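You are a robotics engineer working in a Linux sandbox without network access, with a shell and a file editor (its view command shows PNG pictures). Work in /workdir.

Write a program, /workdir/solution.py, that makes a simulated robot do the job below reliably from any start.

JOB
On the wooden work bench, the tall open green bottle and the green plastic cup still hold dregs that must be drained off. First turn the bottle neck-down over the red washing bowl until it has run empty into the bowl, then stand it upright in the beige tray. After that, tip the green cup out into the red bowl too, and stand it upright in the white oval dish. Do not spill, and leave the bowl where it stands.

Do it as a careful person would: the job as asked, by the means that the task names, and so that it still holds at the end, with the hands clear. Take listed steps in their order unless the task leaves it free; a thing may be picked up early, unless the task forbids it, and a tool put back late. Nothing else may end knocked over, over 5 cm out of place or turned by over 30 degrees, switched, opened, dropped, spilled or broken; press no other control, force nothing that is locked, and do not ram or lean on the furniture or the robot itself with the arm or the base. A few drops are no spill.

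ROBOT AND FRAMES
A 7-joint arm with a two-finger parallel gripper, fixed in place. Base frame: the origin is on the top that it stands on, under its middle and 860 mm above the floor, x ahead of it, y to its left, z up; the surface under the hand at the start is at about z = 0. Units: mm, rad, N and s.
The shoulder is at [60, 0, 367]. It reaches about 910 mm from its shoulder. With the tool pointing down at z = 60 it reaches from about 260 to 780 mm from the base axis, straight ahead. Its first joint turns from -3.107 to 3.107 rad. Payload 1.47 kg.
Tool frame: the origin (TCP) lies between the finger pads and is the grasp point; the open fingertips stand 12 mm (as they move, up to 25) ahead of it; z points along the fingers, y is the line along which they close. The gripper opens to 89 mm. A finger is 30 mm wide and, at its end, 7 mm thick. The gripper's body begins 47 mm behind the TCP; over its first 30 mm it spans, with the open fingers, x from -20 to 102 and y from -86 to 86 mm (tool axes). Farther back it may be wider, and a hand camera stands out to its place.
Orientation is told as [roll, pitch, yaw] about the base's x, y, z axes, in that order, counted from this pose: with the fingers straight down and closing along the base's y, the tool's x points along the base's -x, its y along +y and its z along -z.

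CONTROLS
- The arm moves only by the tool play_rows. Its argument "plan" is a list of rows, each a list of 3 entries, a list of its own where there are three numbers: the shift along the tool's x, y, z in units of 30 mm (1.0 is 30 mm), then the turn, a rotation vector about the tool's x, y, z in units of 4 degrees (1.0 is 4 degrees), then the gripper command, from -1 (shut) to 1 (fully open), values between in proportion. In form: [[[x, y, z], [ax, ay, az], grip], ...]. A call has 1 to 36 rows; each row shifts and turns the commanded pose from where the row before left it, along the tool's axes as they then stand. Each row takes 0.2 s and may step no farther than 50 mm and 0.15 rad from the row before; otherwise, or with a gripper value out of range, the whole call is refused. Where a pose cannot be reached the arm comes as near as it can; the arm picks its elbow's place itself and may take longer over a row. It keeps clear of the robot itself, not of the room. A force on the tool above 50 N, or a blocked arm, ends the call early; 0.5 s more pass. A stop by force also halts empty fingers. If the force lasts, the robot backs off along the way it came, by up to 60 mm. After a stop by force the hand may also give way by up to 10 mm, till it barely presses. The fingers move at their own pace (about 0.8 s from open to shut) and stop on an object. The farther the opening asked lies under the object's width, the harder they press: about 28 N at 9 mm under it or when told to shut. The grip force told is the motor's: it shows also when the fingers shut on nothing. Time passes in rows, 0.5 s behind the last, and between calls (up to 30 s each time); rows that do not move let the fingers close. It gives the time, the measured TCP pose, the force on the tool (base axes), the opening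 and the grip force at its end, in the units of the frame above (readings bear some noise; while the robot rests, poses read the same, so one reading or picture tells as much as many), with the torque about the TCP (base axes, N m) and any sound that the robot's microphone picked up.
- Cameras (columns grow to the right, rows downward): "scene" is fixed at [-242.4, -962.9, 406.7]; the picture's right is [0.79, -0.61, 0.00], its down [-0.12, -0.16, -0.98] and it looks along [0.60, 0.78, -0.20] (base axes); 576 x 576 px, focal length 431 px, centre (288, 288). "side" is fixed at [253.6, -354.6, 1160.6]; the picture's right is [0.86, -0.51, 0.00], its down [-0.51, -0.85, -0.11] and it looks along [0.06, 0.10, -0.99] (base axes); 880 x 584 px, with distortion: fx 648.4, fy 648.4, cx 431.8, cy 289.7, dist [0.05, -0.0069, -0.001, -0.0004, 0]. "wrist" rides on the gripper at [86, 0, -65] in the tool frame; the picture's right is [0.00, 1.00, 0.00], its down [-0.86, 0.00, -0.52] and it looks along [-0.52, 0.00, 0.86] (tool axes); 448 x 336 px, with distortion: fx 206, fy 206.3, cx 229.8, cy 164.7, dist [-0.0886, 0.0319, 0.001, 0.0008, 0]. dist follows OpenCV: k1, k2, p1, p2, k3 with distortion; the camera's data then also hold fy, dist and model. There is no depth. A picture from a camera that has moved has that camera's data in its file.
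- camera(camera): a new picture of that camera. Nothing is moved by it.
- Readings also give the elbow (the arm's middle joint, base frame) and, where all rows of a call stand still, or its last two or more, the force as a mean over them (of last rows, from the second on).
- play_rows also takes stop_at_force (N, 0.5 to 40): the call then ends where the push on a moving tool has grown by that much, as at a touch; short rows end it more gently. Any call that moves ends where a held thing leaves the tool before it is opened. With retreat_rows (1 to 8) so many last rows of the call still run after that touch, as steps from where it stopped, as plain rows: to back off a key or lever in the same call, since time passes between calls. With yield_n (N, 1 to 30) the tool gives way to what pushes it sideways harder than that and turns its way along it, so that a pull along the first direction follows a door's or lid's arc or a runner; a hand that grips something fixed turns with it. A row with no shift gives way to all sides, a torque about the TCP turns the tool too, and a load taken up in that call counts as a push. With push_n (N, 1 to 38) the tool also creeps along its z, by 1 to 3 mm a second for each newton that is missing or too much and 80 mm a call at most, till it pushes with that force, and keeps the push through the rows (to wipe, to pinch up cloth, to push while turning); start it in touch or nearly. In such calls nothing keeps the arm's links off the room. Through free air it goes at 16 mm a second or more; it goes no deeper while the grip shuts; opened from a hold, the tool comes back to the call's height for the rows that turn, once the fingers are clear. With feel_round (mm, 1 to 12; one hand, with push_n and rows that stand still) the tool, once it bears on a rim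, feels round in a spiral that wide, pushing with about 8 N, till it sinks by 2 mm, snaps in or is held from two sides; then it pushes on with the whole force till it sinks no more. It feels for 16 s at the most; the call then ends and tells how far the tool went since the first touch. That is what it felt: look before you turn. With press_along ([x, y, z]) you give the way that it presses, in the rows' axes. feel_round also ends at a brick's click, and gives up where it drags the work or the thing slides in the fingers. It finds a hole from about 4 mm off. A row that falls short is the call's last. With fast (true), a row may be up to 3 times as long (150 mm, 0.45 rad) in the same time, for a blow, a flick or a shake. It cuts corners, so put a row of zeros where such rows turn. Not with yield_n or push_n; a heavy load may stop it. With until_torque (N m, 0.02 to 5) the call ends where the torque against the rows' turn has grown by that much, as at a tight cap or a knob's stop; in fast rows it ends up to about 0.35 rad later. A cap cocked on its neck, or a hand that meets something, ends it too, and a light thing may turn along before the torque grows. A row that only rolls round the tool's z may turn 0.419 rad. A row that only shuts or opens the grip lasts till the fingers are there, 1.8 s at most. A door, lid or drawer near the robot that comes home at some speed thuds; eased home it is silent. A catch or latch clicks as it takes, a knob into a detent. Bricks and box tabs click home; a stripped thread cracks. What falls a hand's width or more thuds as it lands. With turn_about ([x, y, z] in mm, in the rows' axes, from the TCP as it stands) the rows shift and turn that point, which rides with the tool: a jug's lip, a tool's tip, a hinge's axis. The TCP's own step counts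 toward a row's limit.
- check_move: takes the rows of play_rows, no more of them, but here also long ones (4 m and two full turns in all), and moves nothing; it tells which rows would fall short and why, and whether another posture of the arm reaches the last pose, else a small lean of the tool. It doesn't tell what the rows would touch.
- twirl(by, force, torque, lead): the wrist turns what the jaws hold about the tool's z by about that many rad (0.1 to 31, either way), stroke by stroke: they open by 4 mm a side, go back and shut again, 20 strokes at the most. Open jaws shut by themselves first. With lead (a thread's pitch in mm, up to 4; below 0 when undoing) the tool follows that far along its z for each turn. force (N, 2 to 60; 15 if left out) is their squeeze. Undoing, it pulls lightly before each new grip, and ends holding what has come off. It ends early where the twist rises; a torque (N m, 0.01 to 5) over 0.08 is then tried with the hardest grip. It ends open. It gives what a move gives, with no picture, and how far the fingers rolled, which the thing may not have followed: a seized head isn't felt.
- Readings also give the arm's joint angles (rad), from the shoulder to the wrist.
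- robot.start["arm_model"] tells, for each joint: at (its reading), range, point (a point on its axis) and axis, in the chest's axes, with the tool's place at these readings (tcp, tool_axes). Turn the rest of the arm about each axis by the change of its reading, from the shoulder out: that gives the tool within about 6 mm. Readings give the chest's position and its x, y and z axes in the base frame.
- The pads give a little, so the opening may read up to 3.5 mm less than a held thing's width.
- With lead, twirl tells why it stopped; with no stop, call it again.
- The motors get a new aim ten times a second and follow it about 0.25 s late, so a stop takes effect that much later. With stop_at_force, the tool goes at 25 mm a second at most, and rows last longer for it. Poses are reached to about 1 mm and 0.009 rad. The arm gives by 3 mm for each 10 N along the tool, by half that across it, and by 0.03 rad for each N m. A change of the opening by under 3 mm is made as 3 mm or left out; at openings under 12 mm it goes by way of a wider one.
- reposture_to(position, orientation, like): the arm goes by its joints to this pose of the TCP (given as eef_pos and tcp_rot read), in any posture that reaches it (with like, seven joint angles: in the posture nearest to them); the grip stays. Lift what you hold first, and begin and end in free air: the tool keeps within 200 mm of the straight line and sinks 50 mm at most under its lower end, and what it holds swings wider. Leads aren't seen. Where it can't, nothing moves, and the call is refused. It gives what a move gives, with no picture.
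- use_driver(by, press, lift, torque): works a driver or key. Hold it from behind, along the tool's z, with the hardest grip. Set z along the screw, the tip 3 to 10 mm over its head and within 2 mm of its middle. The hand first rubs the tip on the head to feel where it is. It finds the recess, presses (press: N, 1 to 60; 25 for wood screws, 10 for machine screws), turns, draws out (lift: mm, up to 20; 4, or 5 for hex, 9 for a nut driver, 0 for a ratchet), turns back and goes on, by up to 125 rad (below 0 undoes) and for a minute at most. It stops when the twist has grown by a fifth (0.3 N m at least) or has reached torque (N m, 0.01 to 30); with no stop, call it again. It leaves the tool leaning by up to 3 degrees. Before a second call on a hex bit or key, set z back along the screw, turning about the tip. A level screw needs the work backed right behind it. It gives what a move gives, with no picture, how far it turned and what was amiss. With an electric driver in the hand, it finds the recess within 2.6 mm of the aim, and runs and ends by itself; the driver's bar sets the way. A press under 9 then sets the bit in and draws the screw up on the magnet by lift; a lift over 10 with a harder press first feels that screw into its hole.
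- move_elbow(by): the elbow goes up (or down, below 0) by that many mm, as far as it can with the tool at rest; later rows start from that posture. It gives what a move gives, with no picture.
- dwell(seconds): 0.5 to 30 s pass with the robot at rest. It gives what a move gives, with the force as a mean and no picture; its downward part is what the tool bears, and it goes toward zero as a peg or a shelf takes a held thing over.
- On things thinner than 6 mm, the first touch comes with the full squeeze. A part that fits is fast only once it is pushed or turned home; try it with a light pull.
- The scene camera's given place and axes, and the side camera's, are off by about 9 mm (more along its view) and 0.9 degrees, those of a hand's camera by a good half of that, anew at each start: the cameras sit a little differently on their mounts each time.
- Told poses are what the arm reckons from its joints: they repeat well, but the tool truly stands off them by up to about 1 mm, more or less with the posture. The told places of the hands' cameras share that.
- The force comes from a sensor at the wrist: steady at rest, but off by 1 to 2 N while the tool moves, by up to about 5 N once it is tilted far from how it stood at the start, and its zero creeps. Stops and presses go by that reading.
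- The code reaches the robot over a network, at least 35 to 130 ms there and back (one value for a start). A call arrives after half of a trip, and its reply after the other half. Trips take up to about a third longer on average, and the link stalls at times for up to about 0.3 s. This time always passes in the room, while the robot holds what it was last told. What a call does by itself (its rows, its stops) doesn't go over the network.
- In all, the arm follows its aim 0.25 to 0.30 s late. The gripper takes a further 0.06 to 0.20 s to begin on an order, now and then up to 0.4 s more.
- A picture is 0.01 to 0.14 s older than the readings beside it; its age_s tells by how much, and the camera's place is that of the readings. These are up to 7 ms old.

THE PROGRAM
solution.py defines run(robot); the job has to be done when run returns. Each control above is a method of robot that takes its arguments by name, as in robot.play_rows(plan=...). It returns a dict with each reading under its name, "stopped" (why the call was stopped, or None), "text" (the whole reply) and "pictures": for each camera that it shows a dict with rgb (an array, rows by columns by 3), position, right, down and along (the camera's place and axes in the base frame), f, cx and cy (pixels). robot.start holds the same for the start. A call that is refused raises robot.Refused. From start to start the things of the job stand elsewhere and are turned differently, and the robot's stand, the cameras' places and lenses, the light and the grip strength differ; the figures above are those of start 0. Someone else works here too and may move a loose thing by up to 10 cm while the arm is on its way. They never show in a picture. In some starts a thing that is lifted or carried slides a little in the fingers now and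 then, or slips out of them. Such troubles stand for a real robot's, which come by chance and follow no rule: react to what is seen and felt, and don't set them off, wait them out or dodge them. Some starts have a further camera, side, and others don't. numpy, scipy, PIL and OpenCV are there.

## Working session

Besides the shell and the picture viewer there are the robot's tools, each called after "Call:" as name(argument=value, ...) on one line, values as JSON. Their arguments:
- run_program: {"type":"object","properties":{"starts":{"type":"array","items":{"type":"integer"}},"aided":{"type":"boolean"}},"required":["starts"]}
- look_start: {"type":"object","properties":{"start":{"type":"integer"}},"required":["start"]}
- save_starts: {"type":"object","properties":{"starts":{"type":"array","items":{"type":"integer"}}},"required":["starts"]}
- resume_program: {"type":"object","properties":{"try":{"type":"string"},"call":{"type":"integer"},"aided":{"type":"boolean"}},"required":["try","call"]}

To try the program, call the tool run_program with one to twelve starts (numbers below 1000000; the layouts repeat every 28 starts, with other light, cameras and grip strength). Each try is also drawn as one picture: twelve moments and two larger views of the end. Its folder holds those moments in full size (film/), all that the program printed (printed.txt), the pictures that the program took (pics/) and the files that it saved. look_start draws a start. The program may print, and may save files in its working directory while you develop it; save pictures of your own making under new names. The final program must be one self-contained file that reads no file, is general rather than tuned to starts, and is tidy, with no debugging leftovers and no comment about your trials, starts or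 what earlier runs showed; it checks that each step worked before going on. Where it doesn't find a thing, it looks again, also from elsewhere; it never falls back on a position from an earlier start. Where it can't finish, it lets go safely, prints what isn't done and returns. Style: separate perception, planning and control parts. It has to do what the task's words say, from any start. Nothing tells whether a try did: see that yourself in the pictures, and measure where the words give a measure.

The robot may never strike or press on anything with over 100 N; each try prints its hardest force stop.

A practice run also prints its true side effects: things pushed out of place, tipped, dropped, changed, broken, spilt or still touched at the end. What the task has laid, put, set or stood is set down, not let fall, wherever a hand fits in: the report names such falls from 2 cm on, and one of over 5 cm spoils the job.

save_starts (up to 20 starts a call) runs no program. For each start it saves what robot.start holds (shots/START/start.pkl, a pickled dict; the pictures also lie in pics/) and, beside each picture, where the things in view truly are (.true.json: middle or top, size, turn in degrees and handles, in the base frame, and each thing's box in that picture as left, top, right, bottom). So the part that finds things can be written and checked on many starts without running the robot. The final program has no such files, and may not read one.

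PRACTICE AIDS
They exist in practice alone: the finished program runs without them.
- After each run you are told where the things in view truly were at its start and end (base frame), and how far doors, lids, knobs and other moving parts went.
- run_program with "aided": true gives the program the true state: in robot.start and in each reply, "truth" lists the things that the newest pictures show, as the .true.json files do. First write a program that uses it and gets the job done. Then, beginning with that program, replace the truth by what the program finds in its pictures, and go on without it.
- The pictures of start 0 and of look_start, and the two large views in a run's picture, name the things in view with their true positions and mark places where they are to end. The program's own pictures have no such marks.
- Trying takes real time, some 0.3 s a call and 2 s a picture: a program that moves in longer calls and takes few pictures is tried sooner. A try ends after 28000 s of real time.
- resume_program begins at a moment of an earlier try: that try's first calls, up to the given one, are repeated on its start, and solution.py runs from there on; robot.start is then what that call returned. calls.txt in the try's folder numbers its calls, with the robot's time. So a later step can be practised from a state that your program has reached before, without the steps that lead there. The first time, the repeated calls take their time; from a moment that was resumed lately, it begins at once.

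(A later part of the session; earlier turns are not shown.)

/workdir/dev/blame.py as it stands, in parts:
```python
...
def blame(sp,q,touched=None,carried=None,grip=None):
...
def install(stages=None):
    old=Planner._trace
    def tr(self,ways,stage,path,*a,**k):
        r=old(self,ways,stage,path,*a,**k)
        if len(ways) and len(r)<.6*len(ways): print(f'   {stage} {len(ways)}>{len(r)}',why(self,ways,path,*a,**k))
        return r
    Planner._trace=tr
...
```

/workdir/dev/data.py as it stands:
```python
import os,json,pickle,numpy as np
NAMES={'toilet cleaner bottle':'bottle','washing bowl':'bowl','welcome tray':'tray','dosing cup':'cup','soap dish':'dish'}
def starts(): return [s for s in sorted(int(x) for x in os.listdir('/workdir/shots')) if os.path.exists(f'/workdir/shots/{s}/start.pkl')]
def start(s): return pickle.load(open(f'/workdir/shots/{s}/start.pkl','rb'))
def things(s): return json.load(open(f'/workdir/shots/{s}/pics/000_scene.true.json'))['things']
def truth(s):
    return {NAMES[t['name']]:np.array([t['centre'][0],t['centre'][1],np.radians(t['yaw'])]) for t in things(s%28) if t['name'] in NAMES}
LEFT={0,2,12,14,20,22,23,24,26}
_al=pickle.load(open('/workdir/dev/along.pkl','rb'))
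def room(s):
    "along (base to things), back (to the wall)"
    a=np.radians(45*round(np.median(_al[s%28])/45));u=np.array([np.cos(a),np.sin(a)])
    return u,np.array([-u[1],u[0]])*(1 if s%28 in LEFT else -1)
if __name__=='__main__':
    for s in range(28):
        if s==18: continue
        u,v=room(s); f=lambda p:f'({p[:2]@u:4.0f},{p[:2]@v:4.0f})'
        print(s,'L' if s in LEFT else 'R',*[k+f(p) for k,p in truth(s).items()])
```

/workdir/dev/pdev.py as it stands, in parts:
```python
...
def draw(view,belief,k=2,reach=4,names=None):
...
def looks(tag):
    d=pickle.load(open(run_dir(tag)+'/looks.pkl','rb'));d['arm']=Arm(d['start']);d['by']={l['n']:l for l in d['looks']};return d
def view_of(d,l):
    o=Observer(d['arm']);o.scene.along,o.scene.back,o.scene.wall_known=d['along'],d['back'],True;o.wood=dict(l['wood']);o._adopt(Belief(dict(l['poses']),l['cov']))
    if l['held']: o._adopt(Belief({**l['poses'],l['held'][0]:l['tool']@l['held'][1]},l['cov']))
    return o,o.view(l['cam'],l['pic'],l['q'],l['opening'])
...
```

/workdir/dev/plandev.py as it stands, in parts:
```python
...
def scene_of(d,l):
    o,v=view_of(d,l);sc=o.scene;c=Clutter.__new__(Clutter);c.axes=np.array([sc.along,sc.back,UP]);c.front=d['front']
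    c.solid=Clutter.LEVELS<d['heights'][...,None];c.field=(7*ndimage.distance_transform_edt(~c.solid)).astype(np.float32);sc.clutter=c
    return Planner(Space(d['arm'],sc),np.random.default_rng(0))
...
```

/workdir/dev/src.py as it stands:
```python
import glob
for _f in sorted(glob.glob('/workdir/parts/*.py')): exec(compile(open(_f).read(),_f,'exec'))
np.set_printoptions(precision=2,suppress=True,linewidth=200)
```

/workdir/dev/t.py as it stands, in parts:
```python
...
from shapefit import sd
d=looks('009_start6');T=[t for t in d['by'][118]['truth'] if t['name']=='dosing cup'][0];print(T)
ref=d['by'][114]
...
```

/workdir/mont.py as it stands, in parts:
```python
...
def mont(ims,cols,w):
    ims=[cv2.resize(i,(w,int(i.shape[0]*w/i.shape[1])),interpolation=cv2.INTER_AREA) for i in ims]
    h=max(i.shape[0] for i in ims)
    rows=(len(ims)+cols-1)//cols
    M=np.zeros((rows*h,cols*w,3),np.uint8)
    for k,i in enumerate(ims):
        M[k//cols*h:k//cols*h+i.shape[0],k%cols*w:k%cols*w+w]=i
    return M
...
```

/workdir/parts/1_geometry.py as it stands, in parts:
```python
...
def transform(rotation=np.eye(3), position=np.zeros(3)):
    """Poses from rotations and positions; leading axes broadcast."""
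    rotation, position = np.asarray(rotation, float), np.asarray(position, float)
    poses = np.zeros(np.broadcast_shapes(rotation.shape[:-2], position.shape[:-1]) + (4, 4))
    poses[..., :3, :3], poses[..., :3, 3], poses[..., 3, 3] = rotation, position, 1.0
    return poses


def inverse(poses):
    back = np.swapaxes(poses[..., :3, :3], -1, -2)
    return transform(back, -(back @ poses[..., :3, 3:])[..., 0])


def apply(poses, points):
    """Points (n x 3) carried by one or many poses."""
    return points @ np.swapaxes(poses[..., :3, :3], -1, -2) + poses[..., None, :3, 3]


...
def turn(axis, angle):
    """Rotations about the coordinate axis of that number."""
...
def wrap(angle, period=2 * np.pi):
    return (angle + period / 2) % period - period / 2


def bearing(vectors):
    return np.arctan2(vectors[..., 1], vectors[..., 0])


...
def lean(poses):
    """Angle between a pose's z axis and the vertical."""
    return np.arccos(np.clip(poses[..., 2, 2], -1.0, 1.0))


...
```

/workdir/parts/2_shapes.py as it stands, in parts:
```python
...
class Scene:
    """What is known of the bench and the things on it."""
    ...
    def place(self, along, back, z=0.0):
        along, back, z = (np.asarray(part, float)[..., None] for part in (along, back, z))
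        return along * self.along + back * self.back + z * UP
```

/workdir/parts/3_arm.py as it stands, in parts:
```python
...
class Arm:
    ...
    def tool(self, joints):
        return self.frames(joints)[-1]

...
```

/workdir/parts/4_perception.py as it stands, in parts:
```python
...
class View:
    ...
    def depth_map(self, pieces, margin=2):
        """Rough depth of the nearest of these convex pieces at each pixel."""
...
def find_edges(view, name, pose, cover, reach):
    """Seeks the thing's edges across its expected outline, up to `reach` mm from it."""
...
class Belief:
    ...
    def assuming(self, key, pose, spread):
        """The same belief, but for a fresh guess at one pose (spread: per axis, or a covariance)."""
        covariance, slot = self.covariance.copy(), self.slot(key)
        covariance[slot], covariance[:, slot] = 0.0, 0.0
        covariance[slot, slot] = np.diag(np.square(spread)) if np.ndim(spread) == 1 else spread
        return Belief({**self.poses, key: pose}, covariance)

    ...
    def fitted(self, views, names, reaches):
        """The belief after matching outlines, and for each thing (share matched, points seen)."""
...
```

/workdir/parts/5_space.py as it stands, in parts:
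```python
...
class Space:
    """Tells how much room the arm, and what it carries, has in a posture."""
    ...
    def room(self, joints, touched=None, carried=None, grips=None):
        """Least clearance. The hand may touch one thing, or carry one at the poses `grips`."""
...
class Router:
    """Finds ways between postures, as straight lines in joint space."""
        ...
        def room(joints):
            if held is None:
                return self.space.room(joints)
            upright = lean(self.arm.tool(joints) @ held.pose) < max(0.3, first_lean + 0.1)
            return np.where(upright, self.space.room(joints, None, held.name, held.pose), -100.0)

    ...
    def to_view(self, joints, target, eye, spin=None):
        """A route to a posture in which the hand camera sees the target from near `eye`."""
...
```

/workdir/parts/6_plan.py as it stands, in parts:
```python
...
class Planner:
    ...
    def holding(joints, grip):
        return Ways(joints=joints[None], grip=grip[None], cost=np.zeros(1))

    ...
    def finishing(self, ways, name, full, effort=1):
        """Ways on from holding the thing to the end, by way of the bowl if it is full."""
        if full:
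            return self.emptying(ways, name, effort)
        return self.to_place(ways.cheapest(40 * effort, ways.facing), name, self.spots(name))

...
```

```bash
cd /workdir; cat > dev/lg.sh <<'E'
#!/bin/bash
# short log: only the held thing's part of the check lines
for t in "$@"; do echo "== $t"; python3 - "$t" <<'P'
import sys,re,glob
f=sorted(glob.glob(f'/workdir/runs/*{sys.argv[1]}'))[-1]+'/log.txt';cur='bot'
out=[]
for l in open(f):
    l=l.rstrip()
    if re.search(r'\] plan cup',l): cur='cup'
    if l.startswith('      '):
        m=re.search(cur+r'\(\S*',l);h=re.search('hand@.*',l)
        out[-1]+=' | '+(m.group(0) if m else '')+' '+(re.sub(r'[\s.]+(?=[-\d\]])(?<![\d]\.)',' ',h.group(0)) if h else '');continue
    if '] check' in l:
        big=[x for x in re.findall(r'\w+=\S+',l) if 'None' in x or float(x.split('=')[1])>4]
        l=l.split(' check')[0]+' chk '+' '.join(big)
    if '] travel' in l and l.endswith('None'): continue
    if '] slide' in l and float(l.split()[-1])<2.5: continue
    out.append(re.sub(r'stopped in row (\d+): the force on the tool changed.*?(?= \[)',r'felt',l)[:170])
print('\n'.join(out))
P
done
E
chmod +x dev/lg.sh; dev/lg.sh 010_start6 010_start0 010_start1 010_start17
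```

```text
== 010_start6
[15 19s] survey | bot(0.74,546)1,1,-0,y-0,t0/0 
[15 19s] plan bottle False c6.1 sk173 pi0 ro0 si50 ti163 fa166 sp0 le110
[18 28s] chk  | bot(0.93,100)0,2,-0,y-0,t0/0 
[18 28s] replan bottle False c6.1 sk180 pi0 ro0 si50 ti163 fa166 sp0 le110
[20 33s] chk  | bot(0.97,165)0,2,-0,y-0,t0/0 
[22 36s] chk  | bot(0.96,164)0,3,-1,y-0,t0/0 
[24 40s] gripped 67.5 28.0
[25 40s] slide 3.0
[25 40s] chk  | bot(0.82,158)-0,2,-1,y-0,t0/0 hand@[ 7 -1 146.] p-0.3
[29 42s] slide 3.8
[29 42s] chk  | bot(0.78,333)1,1,0,y0,t0/0 hand@[ 7 -1 146.] p-0.3
[29 42s] pour bottle c5.5 si50 ti163 fa166 sp0 le110
[33 48s] slide 3.8
[33 48s] chk  | bot(0.82,272)1,1,-0,y-0,t1/0 hand@[ 7 -1 146.] p-0.3
[35 52s] full [ 0.52 -0.28 -1.34]
[39 56s] slide 3.3
[39 56s] chk  | bot(0.82,336)0,0,0,y-0,t72/72 hand@[ 7 -1 146.] p-0.3
[49 76s] force -88.0,-88.0,-88.0,-88.0,-88.0,-89.0
[52 76s] slide 3.2
[52 76s] chk  | bot(0.65,259)1,2,0,y1,t163/163 hand@[ 7 -1 146.] p-0.3
[54 86s] empty [ 0.46  0.43 -0.67]
[57 86s] slide 4.0
[57 86s] chk  | bot(0.81,270)0,2,1,y-1,t1/1 hand@[ 7 -1 146.] p-0.3
[57 86s] place bottle c2.0 sp0 le110
[61 91s] slide 5.1
[61 91s] chk  | bot(0.85,323)1,1,1,y0,t0/1 hand@[ 11 1 145.] p-0.4
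[63 95s] weigh [ 0.48  0.26 -0.53]
[65 99s] touch felt [ 682.99 -217.53    4.34] [ 682.9  -217.88    4.78] [0.38 0.05 0.3 ]
[68 103s] chk  | bot(0.82,170)1,3,-0,y-0,t2/0 
[69 105s] plan cup False c9.5 sk210 pi56 ro0 si-70 ti123 fa182 sp0 le110
[75 116s] chk  | cup(0.96,46)1,1,-2,t0/0 
[75 116s] replan cup False c9.9 sk210 pi56 ro0 si-50 ti112 fa171 sp0 le110
[77 121s] chk  | cup(0.99,101)0,1,-2,t0/0 
[79 123s] chk  | cup(0.99,127)0,1,-2,t0/0 
[81 127s] gripped 69.3 28.5
[82 127s] slide 3.4
[82 127s] chk  | cup(0.94,110)-1,0,1,t0/0 hand@[ 8 5 46.] p56.3
[86 129s] slide 5.8
[86 129s] chk  | cup(0.92,156)2,3,0,t6/0 hand@[ 7 4 43.] p50.5
[86 129s] pour cup c9.3 si-70 ti123 fa180 sp0 le110
[90 135s] chk  | cup(0.93,150)2,3,0,t1/6 hand@[ 7 4 43.] p50.5
[92 139s] full [-0.1   0.5  -0.73]
[96 142s] slide 2.7
[96 142s] chk  | cup(0.92,157)2,2,-1,t37/37 hand@[ 7 4 43.] p50.5
[105 160s] force -77.0,-75.0,-75.0,-73.0,-75.0,-74.0
[108 160s] slide 5.8
[108 160s] chk  | cup(0.89,205)2,0,0,t122/121 hand@[ 9 5 45.] p55.2
[110 169s] empty [-0.11  0.37 -0.85]
[113 169s] slide 6.5
[113 169s] chk  | cup(0.95,149)3,3,0,t0/6 hand@[ 7 4 43.] p49.9
[113 169s] place cup c5.3 sp0 le110
[117 174s] slide 8.7
[117 174s] chk  | cup(0.92,185)1,1,-1,t1/3 hand@[13 8 40.] p50.8
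[119 178s] weigh [ 0.21  0.57 -0.41]
[121 182s] touch felt [724.83  25.68  33.59] [724.81  26.57  32.36] [-0.17 -0.07  0.43]
[124 186s] chk  | cup(0.96,110)-0,3,2,t1/4 
[128 188s] end cpu 18.4
== 010_start0
[15 20s] survey | bot(0.82,325)1,-0,-1,y-1,t0/0 
[15 20s] plan bottle True c13.0 sk260 pi40 ro0 sp2 le280
[20 36s] chk  | bot(0.79,65)1,2,-2,y-0,t0/0 
[20 36s] replan bottle True c13.3 sk260 pi40 ro0 sp1 le280
[22 43s] chk  | bot(0.77,79)1,1,-2,y0,t0/0 
[24 45s] chk  | bot(0.91,84)0,2,-2,y0,t0/0 
[26 49s] gripped 30.7 27.6
[27 49s] chk  | bot(0.86,32)-1,1,-1,y0,t0/0 hand@[ 1 4 255.] p39.8
[29 52s] chk  | bot(0.89,31)-1,1,-0,y0,t0/0 hand@[ 1 4 255.] p39.8
[29 52s] turn bottle c13.3 sp7 le280
[32 67s] slide 44.7
[32 67s] chk  | bot(0.83,31)1,-10,-35,y-0,t8/0 hand@[ -1 -7 290.] p48.1
[34 70s] weigh [-0.62  0.36 -0.56]
[36 75s] touch None [ 328.61 -378.24  -11.73] [ 328.8 -378.3    0. ] [-0.51  0.29 -0.25]
[39 75s] end cpu 19.0
== 010_start1
[12 15s] survey | bot(0.84,493)1,1,-1,y-1,t0/0 
[12 15s] plan bottle False c7.8 sk180 pi19 ro180 si50 ti163 fa166 sp0 le110
[15 23s] chk  | bot(0.98,56)0,2,-2,y-0,t0/0 
[15 23s] replan bottle False c7.9 sk180 pi19 ro180 si50 ti163 fa166 sp0 le110
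[17 29s] chk bow=None | bot(0.72,115)0,1,-2,y0,t0/0 
[19 31s] chk bow=None | bot(0.70,114)0,1,-2,y1,t0/0 
[21 35s] gripped 67.6 28.2
[22 35s] slide 4.5
[22 35s] chk tra=None | bot(0.63,56)-1,2,-2,y1,t2/0 hand@[ 5 1 146.] p20.9
[26 38s] slide 5.1
[26 38s] chk  | bot(0.77,179)0,1,-0,y0,t1/0 hand@[ 6 1 146.] p18.9
[26 38s] pour bottle c6.1 si50 ti163 fa165 sp0 le110
[30 43s] chk  | bot(0.69,190)0,1,-0,y0,t0/0 hand@[ 6 1 146.] p18.9
[32 48s] full [ 0.04  0.62 -0.62]
[36 52s] chk  | bot(0.80,159)1,1,-0,y-1,t71/71 hand@[ 6 1 146.] p18.9
[46 71s] force -38.0,-37.0,-37.0,-37.0,-38.0,-39.0
[49 71s] chk  | bot(0.57,170)1,1,-0,y0,t162/163 hand@[ 6 1 146.] p18.9
[51 81s] empty [-0.77  0.94 -0.17]
[54 81s] slide 2.9
[54 81s] chk  | bot(0.70,194)0,1,-0,y3,t1/1 hand@[ 6 1 146.] p18.9
[54 81s] place bottle c2.2 sp0 le110
[58 86s] slide 3.4
[58 86s] chk  | bot(0.76,204)0,1,0,y3,t1/1 hand@[ 6 1 146.] p18.9
[60 89s] weigh [-0.4   0.76 -0.46]
[62 93s] touch felt [557.12 283.62   3.55] [557.04 283.59   3.45] [-0.33  1.27  0.58]
[65 97s] chk bot=4.3 | bot(0.59,114)-2,1,-3,y-2,t1/0 
[66 100s] plan cup False c13.2 sk285 pi26 ro0 si70 ti123 fa171 sp0 le280
[69 106s] chk  | cup(0.95,48)-0,2,-4,t0/0 
[69 106s] replan cup False c12.5 sk285 pi26 ro0 si70 ti123 fa171 sp0 le280
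[71 110s] chk  | cup(0.89,105)2,-1,-4,t0/0 
[73 112s] chk  | cup(0.88,124)2,-1,-3,t0/0 
[75 116s] gripped 67.2 25.6
[76 116s] slide 3.6
[76 116s] chk  | cup(0.85,102)1,1,-0,t0/0 hand@[-3 9 45.] p26.1
[80 118s] slide 3.4
[80 118s] chk bot=4.1 | cup(0.93,173)0,1,-1,t1/0 hand@[-3 9 45.] p26.1
[80 118s] pour cup c11.8 si70 ti123 fa171 sp0 le280
[85 128s] slide 4.1
[85 128s] chk  | cup(0.92,163)-0,2,-0,t1/0 hand@[-2 6 43.] p24.8
[87 133s] full [ 0.01  0.43 -1.19]
[91 136s] chk  | cup(0.97,151)-1,1,-0,t38/38 hand@[-2 6 43.] p24.8
[100 153s] force -61.0,-60.0,-60.0,-61.0,-60.0,-62.0
[103 153s] slide 5.7
[103 153s] chk  | cup(0.88,147)-0,0,1,t123/122 hand@[-2 9 40.] p27.2
[105 162s] empty [-0.3   0.87 -0.36]
[108 162s] slide 3.0
[108 162s] chk  | cup(0.92,165)-0,2,-0,t2/1 hand@[-2 9 40.] p27.2
[111 162s] end cpu 18.0
== 010_start17
[1 0s] travel 1 refused: it found no way there; nothing moved
[2 0s] travel 1 refused: it found no way there; nothing moved
[3 0s] travel 1 refused: it found no way there; nothing moved
[4 0s] travel 1 refused: it found no way there; nothing moved
[5 0s] travel 1 refused: it found no way there; nothing moved
[14 13s] survey | bot(0.68,459)-2,1,-2,y-3,t0/0 
[14 13s] plan bottle False c7.1 sk187 pi0 ro0 si50 ti163 fa166 sp0 le110
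[19 24s] chk  | bot(0.86,103)-2,-1,-1,y-2,t0/0 
[19 24s] replan bottle False c6.9 sk180 pi0 ro0 si50 ti163 fa166 sp0 le110
[21 30s] chk  | bot(0.84,167)-0,1,-0,y-1,t0/0 
[23 32s] chk  | bot(0.81,169)1,2,-0,y-1,t0/0 
[25 36s] gripped 67.6 27.4
[26 36s] slide 2.6
[26 36s] chk  | bot(0.87,121)0,0,-1,y0,t0/0 hand@[ 7 -0 146.] p0.1
[30 39s] slide 4.1
[30 39s] chk  | bot(0.90,215)-2,-0,0,y0,t0/0 hand@[ 10 -1 146.] p0.3
[30 39s] pour bottle c6.4 si50 ti163 fa164 sp0 le110
[34 47s] slide 3.5
[34 47s] chk  | bot(0.79,196)-0,-2,0,y-0,t1/1 hand@[ 10 -1 146.] p0.3
[36 52s] full [ 2.77 -0.29 -0.45]
[40 56s] chk  | bot(0.77,238)-1,-1,-1,y0,t71/71 hand@[ 10 -1 146.] p0.3
[50 76s] force -57.0,-56.0,-57.0,-53.0,-54.0,-52.0
[53 76s] slide 2.7
[53 76s] chk  | bot(0.75,196)-1,2,1,y0,t163/164 hand@[ 10 -1 146.] p0.3
[55 86s] empty [ 2.44 -0.1   0.29]
[58 86s] slide 3.2
[58 86s] chk  | bot(0.80,195)-1,-2,1,y-0,t1/1 hand@[ 10 -1 146.] p0.3
[58 86s] place bottle c1.9 sp0 le110
[62 91s] slide 3.6
[62 91s] chk  | bot(0.86,192)-1,0,1,y-1,t1/0 hand@[ 10 -1 146.] p0.3
[64 95s] weigh [ 2.21 -0.33 -0.11]
[66 99s] touch felt [ 696.52 -167.26    4.05] [ 696.47 -166.13    4.82] [ 2.59 -0.67  0.75]
[69 103s] chk  | bot(0.93,171)-1,3,-0,y-0,t1/0 
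[70 105s] plan cup False c10.7 sk210 pi26 ro0 si70 ti123 fa171 sp0 le280
[77 119s] chk  | cup(0.94,48)-1,2,-2,t0/0 
[77 119s] replan cup False c11.2 sk195 pi36 ro0 si70 ti123 fa173 sp0 le280
[79 124s] chk  | cup(0.90,101)-1,-0,-2,t0/0 
[81 126s] chk  | cup(1.00,122)-0,1,-2,t0/0 
[83 130s] gripped 67.6 27.0
[84 130s] slide 2.8
[84 130s] chk bow=None | cup(0.96,140)-0,1,1,t1/0 hand@[10 3 46.] p35.7
[88 133s] chk  | cup(0.94,178)-0,2,0,t2/0 hand@[10 3 46.] p35.7
[88 133s] pour cup c9.8 si70 ti123 fa173 sp0 le280
[92 138s] slide 2.5
[92 138s] chk  | cup(0.93,168)-0,0,0,t1/0 hand@[10 3 46.] p35.7
[94 142s] full [ 1.85  0.51 -0.35]
[98 145s] chk  | cup(0.95,184)-1,1,0,t38/38 hand@[10 3 46.] p35.7
[107 163s] force -9.0,-8.0,-7.0,-8.0,-9.0,-11.0
[110 163s] slide 3.8
[110 163s] chk  | cup(0.91,198)-2,-0,1,t122/123 hand@[10 3 46.] p35.7
[112 172s] empty [ 1.83  0.45 -0.03]
[115 172s] slide 4.0
[115 172s] chk  | cup(0.91,173)-1,-1,1,t2/0 hand@[11 2 44.] p37.8
[115 172s] place cup c6.6 sp0 le280
[120 184s] slide 3.5
[120 184s] chk  | cup(0.89,167)-1,1,0,t3/2 hand@[11 2 44.] p37.8
[122 188s] weigh [ 0.64 -0.65 -0.45]
[124 191s] touch felt [892.61  15.15  33.77] [892.18  15.28  32.42] [ 1.13 -0.49  0.49]
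[127 196s] chk  | cup(0.82,104)0,1,1,t1/2 
[131 198s] end cpu 18.4
```

```bash
cd /workdir/dev; export OMP_NUM_THREADS=1 OPENBLAS_NUM_THREADS=1; cat > imprint.py <<'E'
from pdev import *
for tag in sys.argv[1:]:
    d=looks(tag);ref=None;o_=tag
    for l in d['looks']:
        if not l['held']: ref=None;continue
        if l['cam']!='wrist': continue
        o,v=view_of(d,l);o.belief.aim([v]);name=l['held'][0]
        if ref is None:
            rel=inverse(v.pose)@l['tool']@l['held'][1];cover=v.depth_map(v.body)
        v.pose=np.eye(4);e=find_edges(v,name,rel,cover,10.)
        if ref is None: ref=e;o_+=f'\n  {name} {l["n"]} n={len(e.points)} strong={(e.strength>.5).sum()}:';continue
        both=(ref.strength>.5)&(e.strength>.5);m=np.abs(((e.pixels-ref.pixels)*e.normals).sum(1))[both]
        o_+=f' {l["n"]}:{both.sum()},{np.median(m):.1f},{(m>1.5).mean():.2f}'
    print(o_)
E
python imprint.py 010_start6 010_start0 010_start1 010_start17; python -c "
from pdev import *
ims=[]
for tag,ns in (('010_start6',[25,37,50,82]),('010_start0',[24,27,32]),('010_start1',[17,19,22,47,76])):
    d=looks(tag)
    for n in ns:
        o,v=view_of(d,d['by'][n]);im=draw(v,o.belief);cv2.putText(im,tag[4:]+' '+str(n),(5,30),0,1,(0,0,255),2);ims.append(im)
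cv2.imwrite('/workdir/v/a.png',mont(ims,4,480))
"
```

```text
010_start6
  bottle 25 n=141 strong=138: 27:138,0.1,0.06 31:137,0.3,0.09 37:129,0.7,0.29 50:122,1.2,0.39 55:137,0.4,0.11 59:136,0.5,0.07
  cup 82 n=110 strong=108: 84:106,0.1,0.03 88:106,0.2,0.08 94:106,0.2,0.14 106:103,0.2,0.25 111:105,0.2,0.09 115:104,6.9,0.90
010_start0
  bottle 27 n=32 strong=32: 29:32,0.0,0.03 32:15,0.3,0.33 37:17,0.5,0.35
010_start1
  bottle 22 n=56 strong=48: 24:39,0.1,0.15 28:32,0.1,0.28 34:39,0.9,0.46 47:35,1.4,0.46 52:36,4.8,0.83 56:39,5.2,0.87
  cup 76 n=107 strong=101: 78:92,0.1,0.13 83:101,0.5,0.33 89:101,0.7,0.37 101:100,5.5,0.89 106:96,4.0,0.84 109:96,4.9,0.84
010_start17
  bottle 26 n=119 strong=113: 28:109,0.1,0.06 32:112,0.4,0.09 38:108,0.6,0.23 51:106,0.8,0.23 56:111,0.5,0.10 60:112,0.7,0.10
  cup 84 n=139 strong=132: 86:132,0.1,0.11 90:125,0.2,0.16 96:129,0.5,0.40 108:129,0.2,0.16 113:125,0.2,0.23 118:128,0.3,0.22
```

View /workdir/v/a.png

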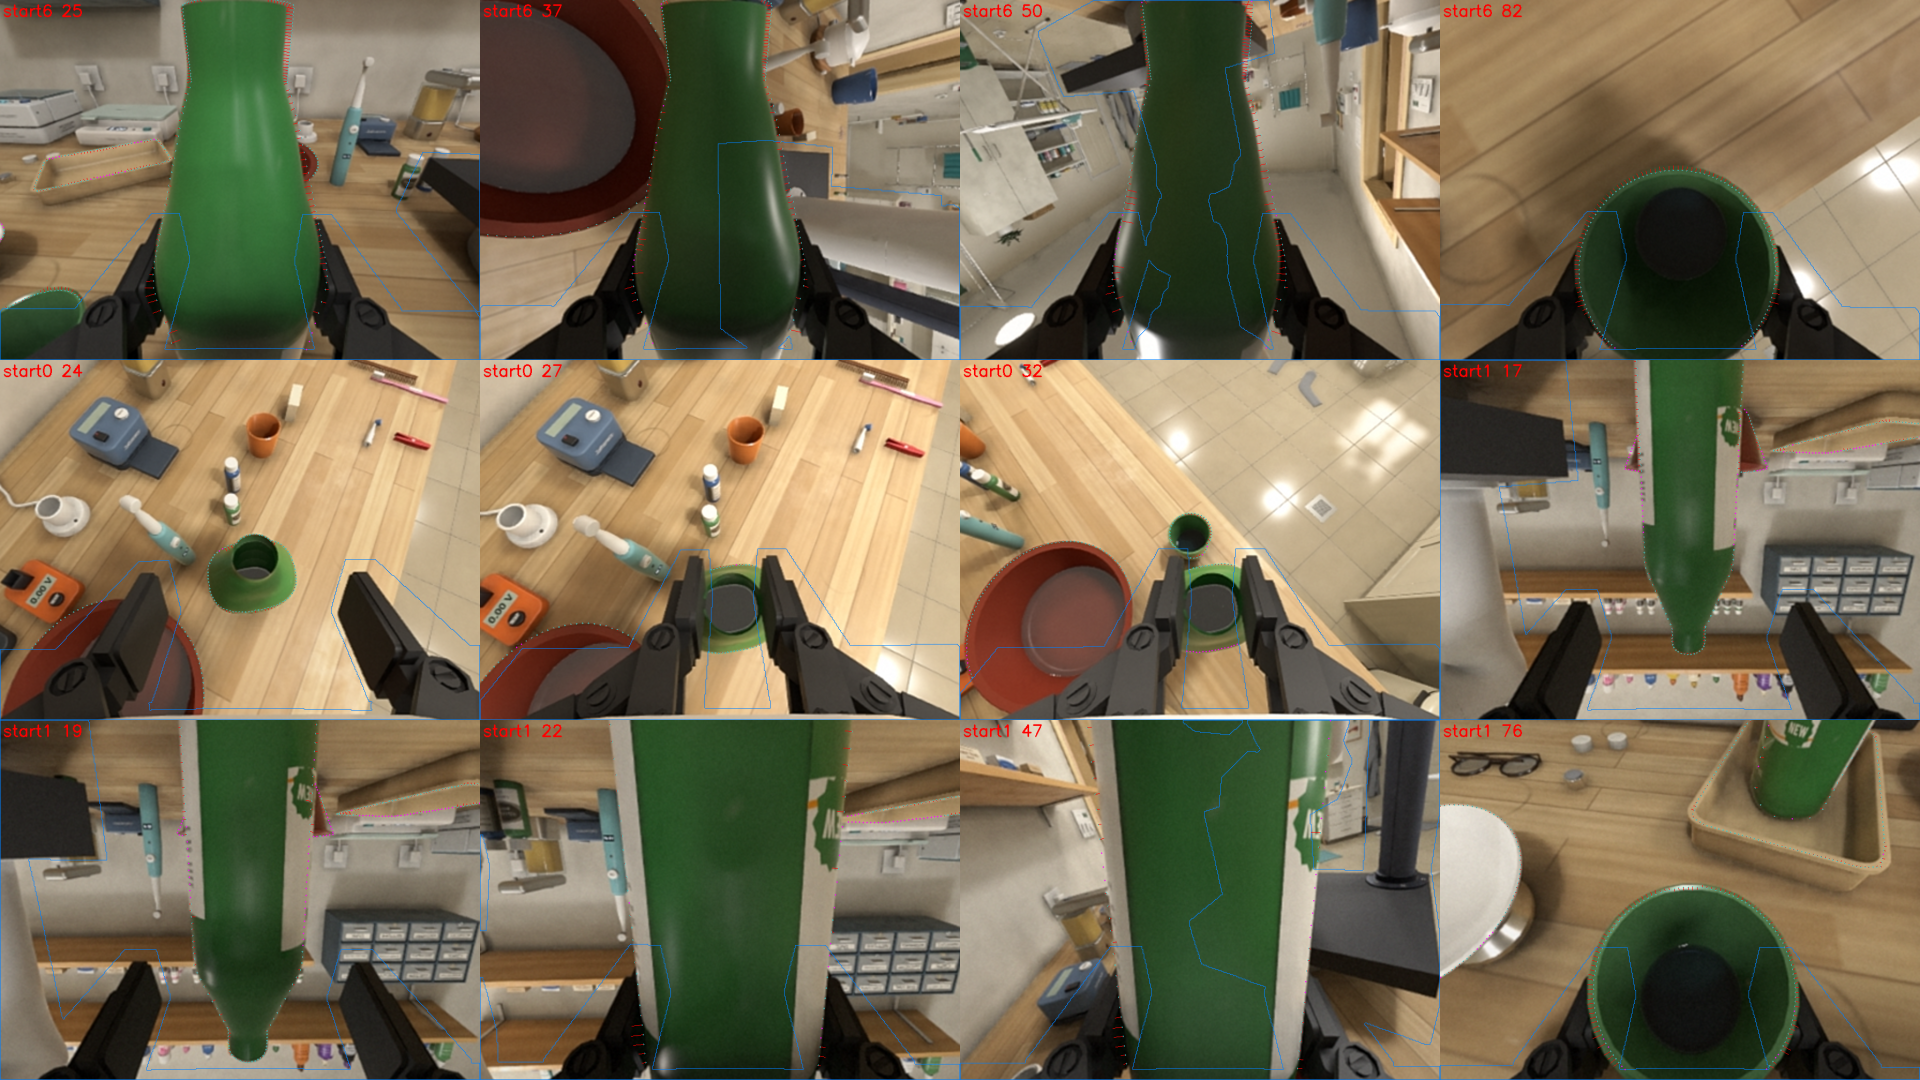

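```bash
cd /workdir/dev; export OMP_NUM_THREADS=1 OPENBLAS_NUM_THREADS=1; cat > truehand.py <<'E'
from pdev import *
for tag in sys.argv[1:]:
    d=looks(tag);ref=None;print(tag);last=-9
    for l in d['looks']:
        if not l['held']: ref=None;continue
        name=l['held'][0];T=[t for t in l['truth'] if data.NAMES.get(t['name'])==name]
        if not T or l['n']-last<3: continue
        T=T[0];last=l['n']
        if ref is None: ref=inverse(l['tool'])@transform(turn(2,np.radians(T['yaw'])),T['centre']);print('  ',name,end=' ')
        P=l['tool']@ref;c=apply(inverse(l['tool']),np.array([T['centre']]))[0]-ref[:3,3]
        print(f"{l['n']}:({c[0]:.0f},{c[1]:.0f},{c[2]:.0f}) t{T['tilt']}/{np.degrees(lean(P)):.0f} y{np.degrees(wrap(np.radians(T['yaw'])-bearing(P[:3,0]))):.0f}",end='  ')
    print()
E
python truehand.py 009_start6 010_start6 010_start0 010_start1 010_start17; python -c "
from pdev import *
ims=[]
for tag,ns in (('010_start6',[111,115]),('010_start1',[28,52,89,101])):
    d=looks(tag)
    for n in ns:
        im=d['by'][n]['pic']['rgb'][...,::-1].copy();cv2.putText(im,tag[4:]+' '+str(n),(5,30),0,1,(0,0,255),2);ims.append(im)
cv2.imwrite('/workdir/v/a.png',mont([ims[i] for i in (0,2,4,1,3,5)],3,520))
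"
```

```text
009_start6
   bottle 27:(0,0,0) t1/0 y0  31:(1,1,-1) t0/1 y-0  58:(0,1,-0) t163/162 y-0  62:(1,1,-1) t0/1 y-0  66:(1,1,-1) t1/1 y0     cup 122:(0,0,-0) t0/0 y0  126:(-0,-0,-1) t2/2 y-0  157:(1,1,1) t125/123 y8  161:(1,1,1) t3/2 y-5  
010_start6
   bottle 25:(0,0,-0) t0/0 y0  28:(-1,-0,0) t0/0 y-0  31:(-0,0,-0) t0/0 y0  37:(-1,0,-0) t72/71 y0  42:(-0,2,-0) t163/163 y-1  50:(-0,2,-0) t163/163 y-1  55:(-0,-0,0) t1/0 y1  59:(-0,1,1) t1/1 y1     cup 82:(0,0,0) t0/0 y0  85:(-0,1,0) t0/0 y0  88:(0,0,1) t6/6 y0  94:(0,-0,0) t37/37 y-0  98:(0,0,0) t121/121 y-1  106:(0,0,1) t121/121 y-1  111:(0,1,1) t6/6 y-0  115:(6,1,1) t3/7 y3  
010_start0
   bottle 27:(0,-0,0) t0/0 y0  32:(-1,0,1) t0/0 y0  37:(-1,1,1) t8/8 y0  
010_start1
   bottle 22:(0,-0,0) t0/0 y0  25:(1,-0,0) t0/0 y0  28:(0,1,-0) t0/1 y-0  34:(1,-0,0) t71/71 y-0  39:(1,0,0) t163/162 y-0  47:(1,0,0) t163/162 y-0  52:(1,0,-0) t1/0 y-3  56:(1,1,-1) t1/1 y-3     cup 76:(0,0,0) t0/0 y0  79:(0,-1,0) t0/0 y0  83:(-1,-0,1) t0/0 y0  89:(0,-0,1) t38/38 y0  93:(3,-1,0) t122/123 y-3  101:(3,-1,0) t122/123 y-3  106:(4,0,0) t1/0 y3  109:(4,0,0) t1/0 y3  
010_start17
   bottle 26:(0,0,0) t0/0 y0  29:(-1,0,-1) t0/0 y0  32:(-0,1,-0) t1/0 y0  38:(-0,-0,0) t72/72 y0  43:(0,-0,-0) t164/164 y-0  51:(0,0,-0) t164/164 y-0  56:(-1,1,-0) t1/1 y0  60:(-1,-0,-0) t0/0 y1     cup 84:(0,0,0) t0/0 y0  87:(-0,-0,0) t0/0 y0  90:(0,0,-0) t0/0 y-0  96:(0,-0,-0) t38/39 y0  100:(0,-0,-1) t123/123 y0  108:(0,-0,-1) t123/123 y0  113:(0,0,-0) t0/0 y-0  118:(0,-0,-0) t2/2 y0  
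```

View /workdir/v/a.png

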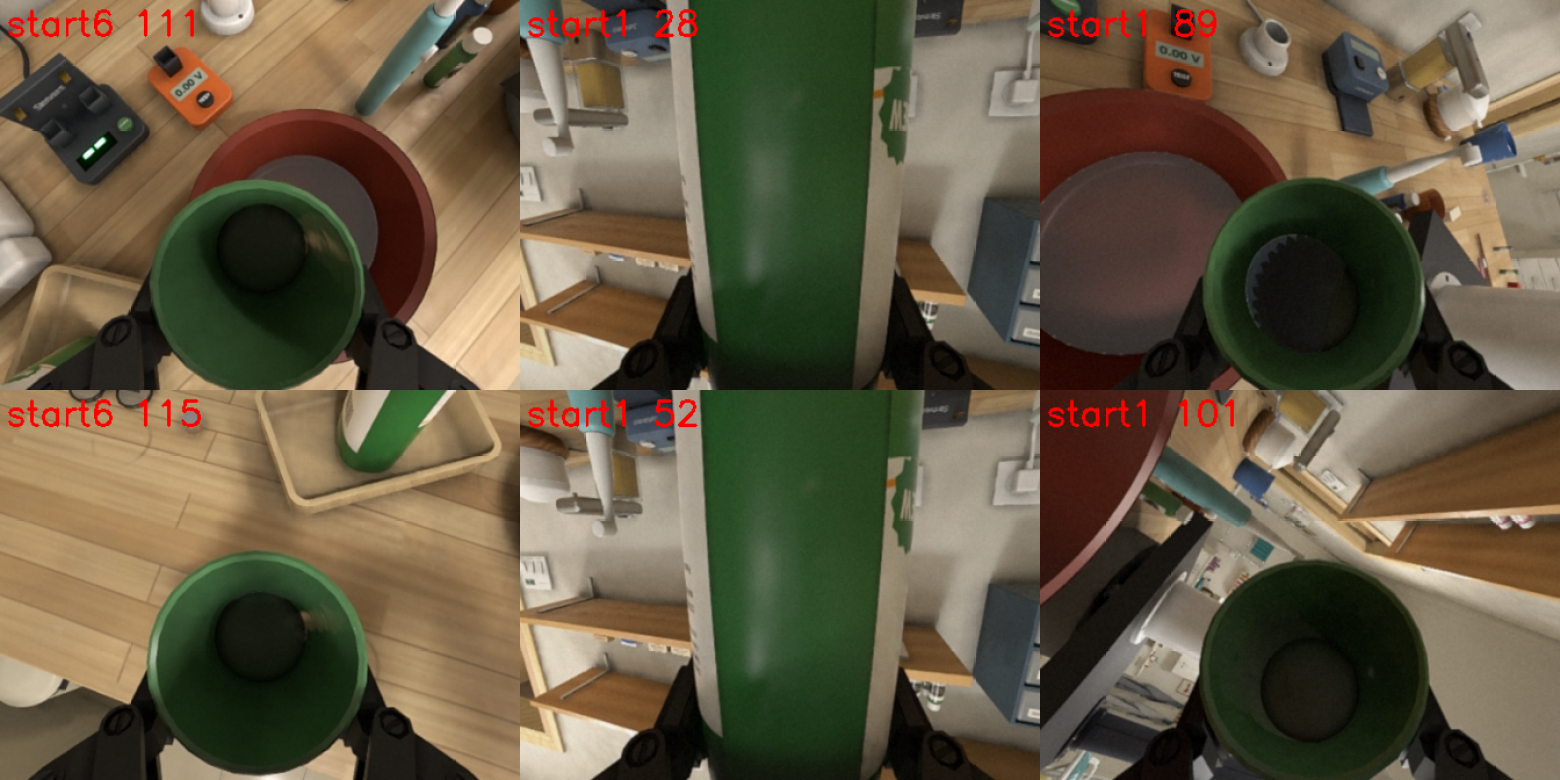

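```bash
cd /workdir/dev; export OMP_NUM_THREADS=1 OPENBLAS_NUM_THREADS=1; cat blame.py; python - <<'E'
from plandev import *
import blame
d=looks('010_start1');l=d['by'][108];P=scene_of(d,l)
blame.install()
for nm,g in (('last',l['held'][1]),('first',d['by'][76]['held'][1])):
    print(nm,l['q']);w=P.finishing(P.holding(l['q'],g),'cup',False);print(len(w))
E
```

```text
from plandev import *
import collections
def blame(sp,q,touched=None,carried=None,grip=None):
    arm,sc=sp.arm,sp.scene;B=arm.balls(q);out=[]
    P=B[sp.outer];R=arm.radii[sp.outer];L=[f'L{l}' for l in arm.links[sp.outer]]
    if carried:
        p,r=carried_balls(carried,arm.tool(q)@grip);inner=arm.links<6
        d=np.linalg.norm(p[:,None]-B[inner],axis=-1)-r[:,None]-arm.radii[inner];out.append((d.min(),f'obj-L{arm.links[inner][d.min(0).argmin()]}'))
        P=np.r_[P,p];R=np.r_[R,r];L+=['obj']*len(r)
    L=np.array(L)
    src={'bench':P[:,2]+5,'wall':sp._back_limit()+20-P@sc.back,'clut':sc.clutter.distance(P)}
    for n,(po,b) in zip(('plate','col','mast'),sp.stand): src[n]=block_distance(P,po,b)
    for n in sc.things:
        if n!=carried: src[n]=np.where((L=='L7')&(n==touched),1e3,sp._from_things(P,[n]))
    for n,d in src.items(): i=(d-R).argmin();out.append(((d-R)[i],f'{L[i]}-{n}'))
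    i,j=sp.pairs;d=np.linalg.norm(B[i]-B[j],axis=-1)-arm.radii[i]-arm.radii[j];k=d.argmin();out.append((d[k],f'L{arm.links[i[k]]}-L{arm.links[j[k]]}'))
    return min(out)
def why(P,ways,path,touched=None,carried=None,least=8,n=60):
    C=collections.Counter();arm=P.arm
    for i in np.random.default_rng(0).permutation(len(ways))[:n]:
        q=ways.joints[i];res='ok';worst=(1e3,'');bef=arm.tool(q)
        for g in path[i]:
            m=q+arm.step(q,g);m+=arm.step(m,g);d,a=gap(bef,g);bef=g
            if arm.slack(m)<0: j=np.minimum(m-arm.limits[:,0],arm.limits[:,1]-m).argmin();res=f'q{j+1}{"+" if m[j]>1 else "-"}';break
            if not arm.reaches(m,g) or np.abs(m-q).max()/(d/150+a+.01)>4: res='sing';break
            q=m;worst=min(worst,blame(P.space,q,touched,carried,ways.grip[i] if carried else None))
        C[worst[1] if res=='ok' and worst[0]<least else res]+=1
    return ' '.join(f'{k}:{v}' for k,v in C.most_common(7))
def install(stages=None):
    old=Planner._trace
    def tr(self,ways,stage,path,*a,**k):
        r=old(self,ways,stage,path,*a,**k)
        if len(ways) and len(r)<.6*len(ways): print(f'   {stage} {len(ways)}>{len(r)}',why(self,ways,path,*a,**k))
        return r
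    Planner._trace=tr
if __name__=='__main__':
    install()
    for s in map(int,sys.argv[1:]):
        sc=true_scene(s);print(s,*[f"{n}({p[:3,3]@sc.along:.0f},{p[:3,3]@sc.back:.0f})" for n,p in sc.things.items()],'axis',np.degrees(wrap(np.arctan2(sc.things['bottle'][:3,0]@sc.back,sc.things['bottle'][:3,0]@sc.along),np.pi)).round());print(one(s))
last [ 1.67  0.19 -0.62  2.6  -0.85  1.25  2.74]
   transfer 48>4 q4-:18 sing:12 q7+:9 ok:4 obj-bottle:4 q5-:1
   lower 4>0 L7-dish:3 q4-:1
0
first [ 1.67  0.19 -0.62  2.6  -0.85  1.25  2.74]
   transfer 48>3 q4-:17 sing:13 q7+:9 obj-bottle:4 ok:3 q5-:1 q4+:1
2
```

```bash
cd /workdir/dev; export OMP_NUM_THREADS=1 OPENBLAS_NUM_THREADS=1; head -12 ../runs/010_start17/calls.txt | cut -c1-330; python - <<'E'
from plandev import *
d=looks('010_start17');print(d['start']['joint angles'],d['start']['eef_pos'],d['start']['tcp_rot'],d['arm'].range.T)
for n,k,r in d['calls'][:8]: print(n,k,r.get('joint angles'),r.get('eef_pos'))
for s in data.starts()[:28]:
    st=data.start(s);print(s,st['joint angles'],st['eef_pos'])
E
```

```text
1 1.9 s camera
2 4.7 s reposture_to
3 6.9 s reposture_to
4 8.9 s reposture_to
5 9.0 s camera
6 10.9 s reposture_to
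7 11.0 s camera
8 13.2 s reposture_to
9 13.3 s camera
10 19.9 s reposture_to
11 21.4 s reposture_to
12 22.9 s reposture_to
[-1.061, -0.248, 0.073, 1.969, 0.017, 1.421, 2.15] [287.1, -335.6, 442.4] [0.0, 0.0, 0.0] [[-3.05 -2.02 -3.05 -0.05 -3.05 -1.66 -3.05]
 [ 3.05  2.06  3.05  3.16  3.05  3.11  3.05]]
6 camera None None
7 reposture_to [-0.799, -0.04, 0.14, 1.782, 0.049, 1.326, 0.967] [450.4, -288.8, 439.4]
8 reposture_to [-0.848, 0.148, 0.503, 1.607, 0.106, 1.222, -0.229] [591.7, -176.6, 443.1]
9 reposture_to [-0.871, 0.326, 0.754, 1.461, 0.093, 1.14, -1.201] [669.8, -91.4, 459.2]
10 camera None None
11 reposture_to [-0.489, 0.239, 1.276, 1.667, -0.625, 1.628, -0.419] [496.6, 198.7, 428.2]
12 camera None None
13 reposture_to [-0.876, 0.232, 0.887, 1.497, -0.262, 1.667, 0.602] [535.8, -81.5, 439.7]
0 [-1.684, -0.831, 1.103, 2.112, 0.721, 1.506, 2.33] [457.1, -76.6, 372.3]
1 [1.122, -0.278, 0.099, 2.143, 0.028, 1.276, -1.932] [191.0, 374.1, 390.6]
2 [1.196, -0.644, -0.62, 2.232, -0.358, 1.464, -2.428] [374.6, 114.7, 416.3]
3 [0.927, -0.616, -0.3, 2.325, -0.175, 1.414, -2.433] [327.8, 154.4, 409.8]
4 [-1.473, -0.145, 0.065, 2.089, 0.01, 1.197, 1.726] [131.4, -427.3, 364.8]
5 [1.377, -0.951, -0.805, 2.22, -0.632, 1.669, -2.379] [383.8, 29.9, 416.0]
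6 [0.73, -0.07, 0.075, 1.827, 0.005, 1.384, -2.339] [377.0, 331.8, 428.9]
7 [0.625, -0.148, -0.007, 2.004, -0.002, 1.286, -2.524] [414.9, 251.8, 395.9]
8 [1.124, -0.635, -0.562, 2.272, -0.325, 1.435, -2.442] [366.7, 118.3, 408.8]
9 [0.812, 0.058, 0.124, 1.724, -0.007, 1.361, -2.206] [356.1, 397.8, 414.0]
10 [1.457, -0.853, -0.78, 2.119, -0.562, 1.684, -2.334] [386.9, 68.2, 445.3]
11 [0.15, -1.021, 0.101, 3.157, 0.093, 1.363, -0.164] [150.1, 24.2, 188.4]
12 [-1.73, -0.415, 0.096, 2.344, 0.042, 1.211, 1.485] [43.7, -353.8, 361.4]
13 [1.489, -0.705, -1.019, 2.058, -0.585, 1.513, -2.506] [455.5, 43.7, 406.2]
14 [-0.74, -0.314, 0.108, 2.07, 0.033, 1.382, 2.498] [376.8, -222.5, 427.9]
15 [1.194, -0.588, -0.548, 2.105, -0.293, 1.553, -2.414] [367.5, 136.7, 457.7]
16 [0.508, -0.03, 0.112, 1.735, 0.003, 1.436, -2.522] [441.5, 274.2, 445.2]
17 [-1.061, -0.248, 0.073, 1.969, 0.017, 1.421, 2.15] [287.1, -335.6, 442.4]
19 [1.089, -0.588, -0.567, 2.416, -0.319, 1.253, -2.438] [366.0, 132.1, 351.4]
20 [1.323, -0.895, -0.836, 2.169, -0.621, 1.653, -2.482] [400.1, 7.5, 421.0]
21 [1.435, 0.105, 0.133, 1.782, -0.014, 1.257, -1.573] [65.6, 508.1, 374.1]
22 [1.248, -1.147, -0.63, 2.258, -0.602, 1.888, -2.391] [319.6, -19.4, 445.2]
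23 [1.18, -0.632, -0.602, 2.197, -0.342, 1.492, -2.44] [374.9, 113.9, 427.9]
24 [-0.616, -0.052, 0.103, 1.981, 0.005, 1.213, 2.627] [462.5, -225.5, 368.2]
25 [1.164, 0.073, 0.101, 1.696, -0.007, 1.372, -1.876] [212.7, 476.9, 417.4]
26 [-1.693, -0.873, 1.121, 2.133, 0.763, 1.513, 2.316] [457.5, -70.5, 361.4]
27 [1.164, -0.466, -0.595, 2.309, -0.269, 1.237, -2.431] [385.4, 164.3, 360.6]
28 [-0.887, -0.222, 0.291, 2.189, 0.068, 1.164, 2.513] [406.2, -222.3, 353.3]
```

```bash
cd /workdir/dev; export OMP_NUM_THREADS=1 OPENBLAS_NUM_THREADS=1; python - <<'E'
from plandev import *
d=looks('010_start17');arm=d['arm'];sc=Scene(d['along'],np.cross(UP,d['along']));sp=Space(arm,sc);R=Router(sp,np.random.default_rng(0));q=np.array(d['start']['joint angles'])
print(sc.along)
for i in range(5):
    t,e,s=FIRST_LOOK;r=R.to_view(q,sc.place(*t),sc.place(*e),bearing(sc.along)+s)
    g=r[0];stages=int(np.ceil((np.abs(g-q)/[1,1,1,1,1.3,1.3,2]).max()/.7));p=q+(g-q)/stages;T=arm.tool(p)
    print(len(r),g,stages,p,T[:3,3],Rotation.from_matrix(T[:3,:3]@FINGERS_DOWN).as_euler('xyz'),sp.room(p[None]))
E
grep -h travel ../runs/*/log.txt | grep -v None | sort | uniq -c
```

```text
[1. 0. 0.]
1 [ 0.03 -1.27  0.01  2.64 -0.03  1.29  0.13] 2 [-0.52 -0.76  0.04  2.3  -0.01  1.36  1.14] [ 334.96 -142.69  480.02] [-0.2   0.13  1.51] [-13.93]
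1 [ 0.05 -1.25  0.    2.63 -0.04  1.29  0.08] 2 [-0.51 -0.75  0.04  2.3  -0.01  1.36  1.12] [ 336.67 -142.74  479.91] [-0.2   0.14  1.54] [-11.5]
1 [-0.18 -1.22  0.08  2.62  0.14  1.28 -0.11] 2 [-0.62 -0.73  0.08  2.3   0.08  1.35  1.02] [ 338.4  -148.77  476.19] [-0.21  0.1   1.55] [-15.06]
1 [ 0.   -1.21  0.04  2.6  -0.02  1.29  0.18] 2 [-0.53 -0.73  0.06  2.28 -0.    1.36  1.16] [ 340.58 -144.71  480.23] [-0.2   0.12  1.48] [-9.56]
1 [ 0.02 -1.21  0.06  2.62 -0.02  1.27  0.2 ] 2 [-0.52 -0.73  0.07  2.3  -0.    1.35  1.17] [ 343.32 -139.67  475.42] [-0.19  0.13  1.49] [-9.93]
      1 [1 0s] travel 1 refused: it found no way there; nothing moved
      1 [2 0s] travel 1 refused: it found no way there; nothing moved
      1 [3 0s] travel 1 refused: it found no way there; nothing moved
      1 [4 0s] travel 1 refused: it found no way there; nothing moved
      1 [5 0s] travel 1 refused: it found no way there; nothing moved
```

```bash
cd /workdir/dev; export OMP_NUM_THREADS=1 OPENBLAS_NUM_THREADS=1; python - <<'E'
from pdev import *
import src
cases=[('010_start6',[75,77,79]),('010_start1',[69,71,73]),('010_start17',[77,79,81]),('009_start6',[79,81]),('009_start6',[114,116,118])]
D={t:looks(t) for t,_ in cases}
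for r,h,b in ((34.9,71.5,27.3),(34.5,70,27.3),(34,70,27.3),(34,71,27.3),(33.5,70,27.3),(34.3,70.5,26.5),(35,70,27.3)):
    SHAPES['cup']=replace(SHAPES['cup'],rings=((0,b,b,2),(h,r,r,2)))
    out=f'{r} {h} {b}:'
    for t,ns in cases:
        d=D[t];o,_=view_of(d,d['by'][ns[0]]);vs=[view_of(d,d['by'][n])[1] for n in ns]
        P=o.belief.poses['cup'].copy();P[2,3]=0
        bel=o.belief.assuming('cup',P,np.array([5,5,5,.002,.002,.1]))
        f,m=bel.fitted(vs,['cup'],(10,6,4));T=[x for x in d['by'][ns[0]]['truth'] if x['name']=='dosing cup'][0]
        e=f.poses['cup'][:3,3]-np.array(T['centre'])*[1,1,0];e=turn(2,-np.radians(T['yaw']))@e
        out+=f' [{e[0]:.1f} {e[1]:.1f} {e[2]:.1f} {m["cup"][0]:.2f}]'
    print(out)
E
```

```text
34.9 71.5 27.3: [-0.2 -1.5 0.6 0.98] [1.3 -1.9 1.2 0.84] [1.5 -1.6 1.9 0.91] [-1.9 -1.3 1.0 0.89] [-0.7 -2.8 2.5 0.95]
34.5 70 27.3: [-0.1 -1.5 3.6 0.98] [1.4 -2.0 3.1 0.83] [1.9 -2.0 4.4 0.92] [-2.0 -1.8 3.5 0.89] [-0.7 -3.1 4.6 0.96]
34 70 27.3: [-0.3 -1.6 5.2 0.98] [1.6 -2.1 3.9 0.84] [2.0 -2.4 5.8 0.91] [-1.9 -2.3 4.8 0.89] [-0.7 -3.6 6.2 0.97]
34 71 27.3: [-0.3 -1.6 4.3 0.98] [1.6 -2.1 3.0 0.83] [2.0 -2.3 4.7 0.91] [-1.7 -3.0 4.6 0.90] [-0.7 -3.7 5.2 0.95]
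33.5 70 27.3: [-0.3 -1.8 7.0 0.98] [1.8 -2.3 4.9 0.83] [2.3 -2.7 7.0 0.92] [-1.5 -3.3 6.7 0.89] [-0.6 -4.1 7.8 0.96]
34.3 70.5 26.5: [-0.1 -1.5 3.7 0.98] [1.7 -2.1 3.3 0.88] [2.1 -2.4 4.6 0.93] [-1.9 -2.4 4.4 0.89] [-0.7 -3.3 4.8 0.95]
35 70 27.3: [-0.2 -1.5 1.7 0.98] [1.1 -1.8 2.5 0.85] [1.6 -1.6 3.1 0.93] [-2.0 -0.9 1.8 0.89] [-0.9 -2.4 3.1 0.95]
```

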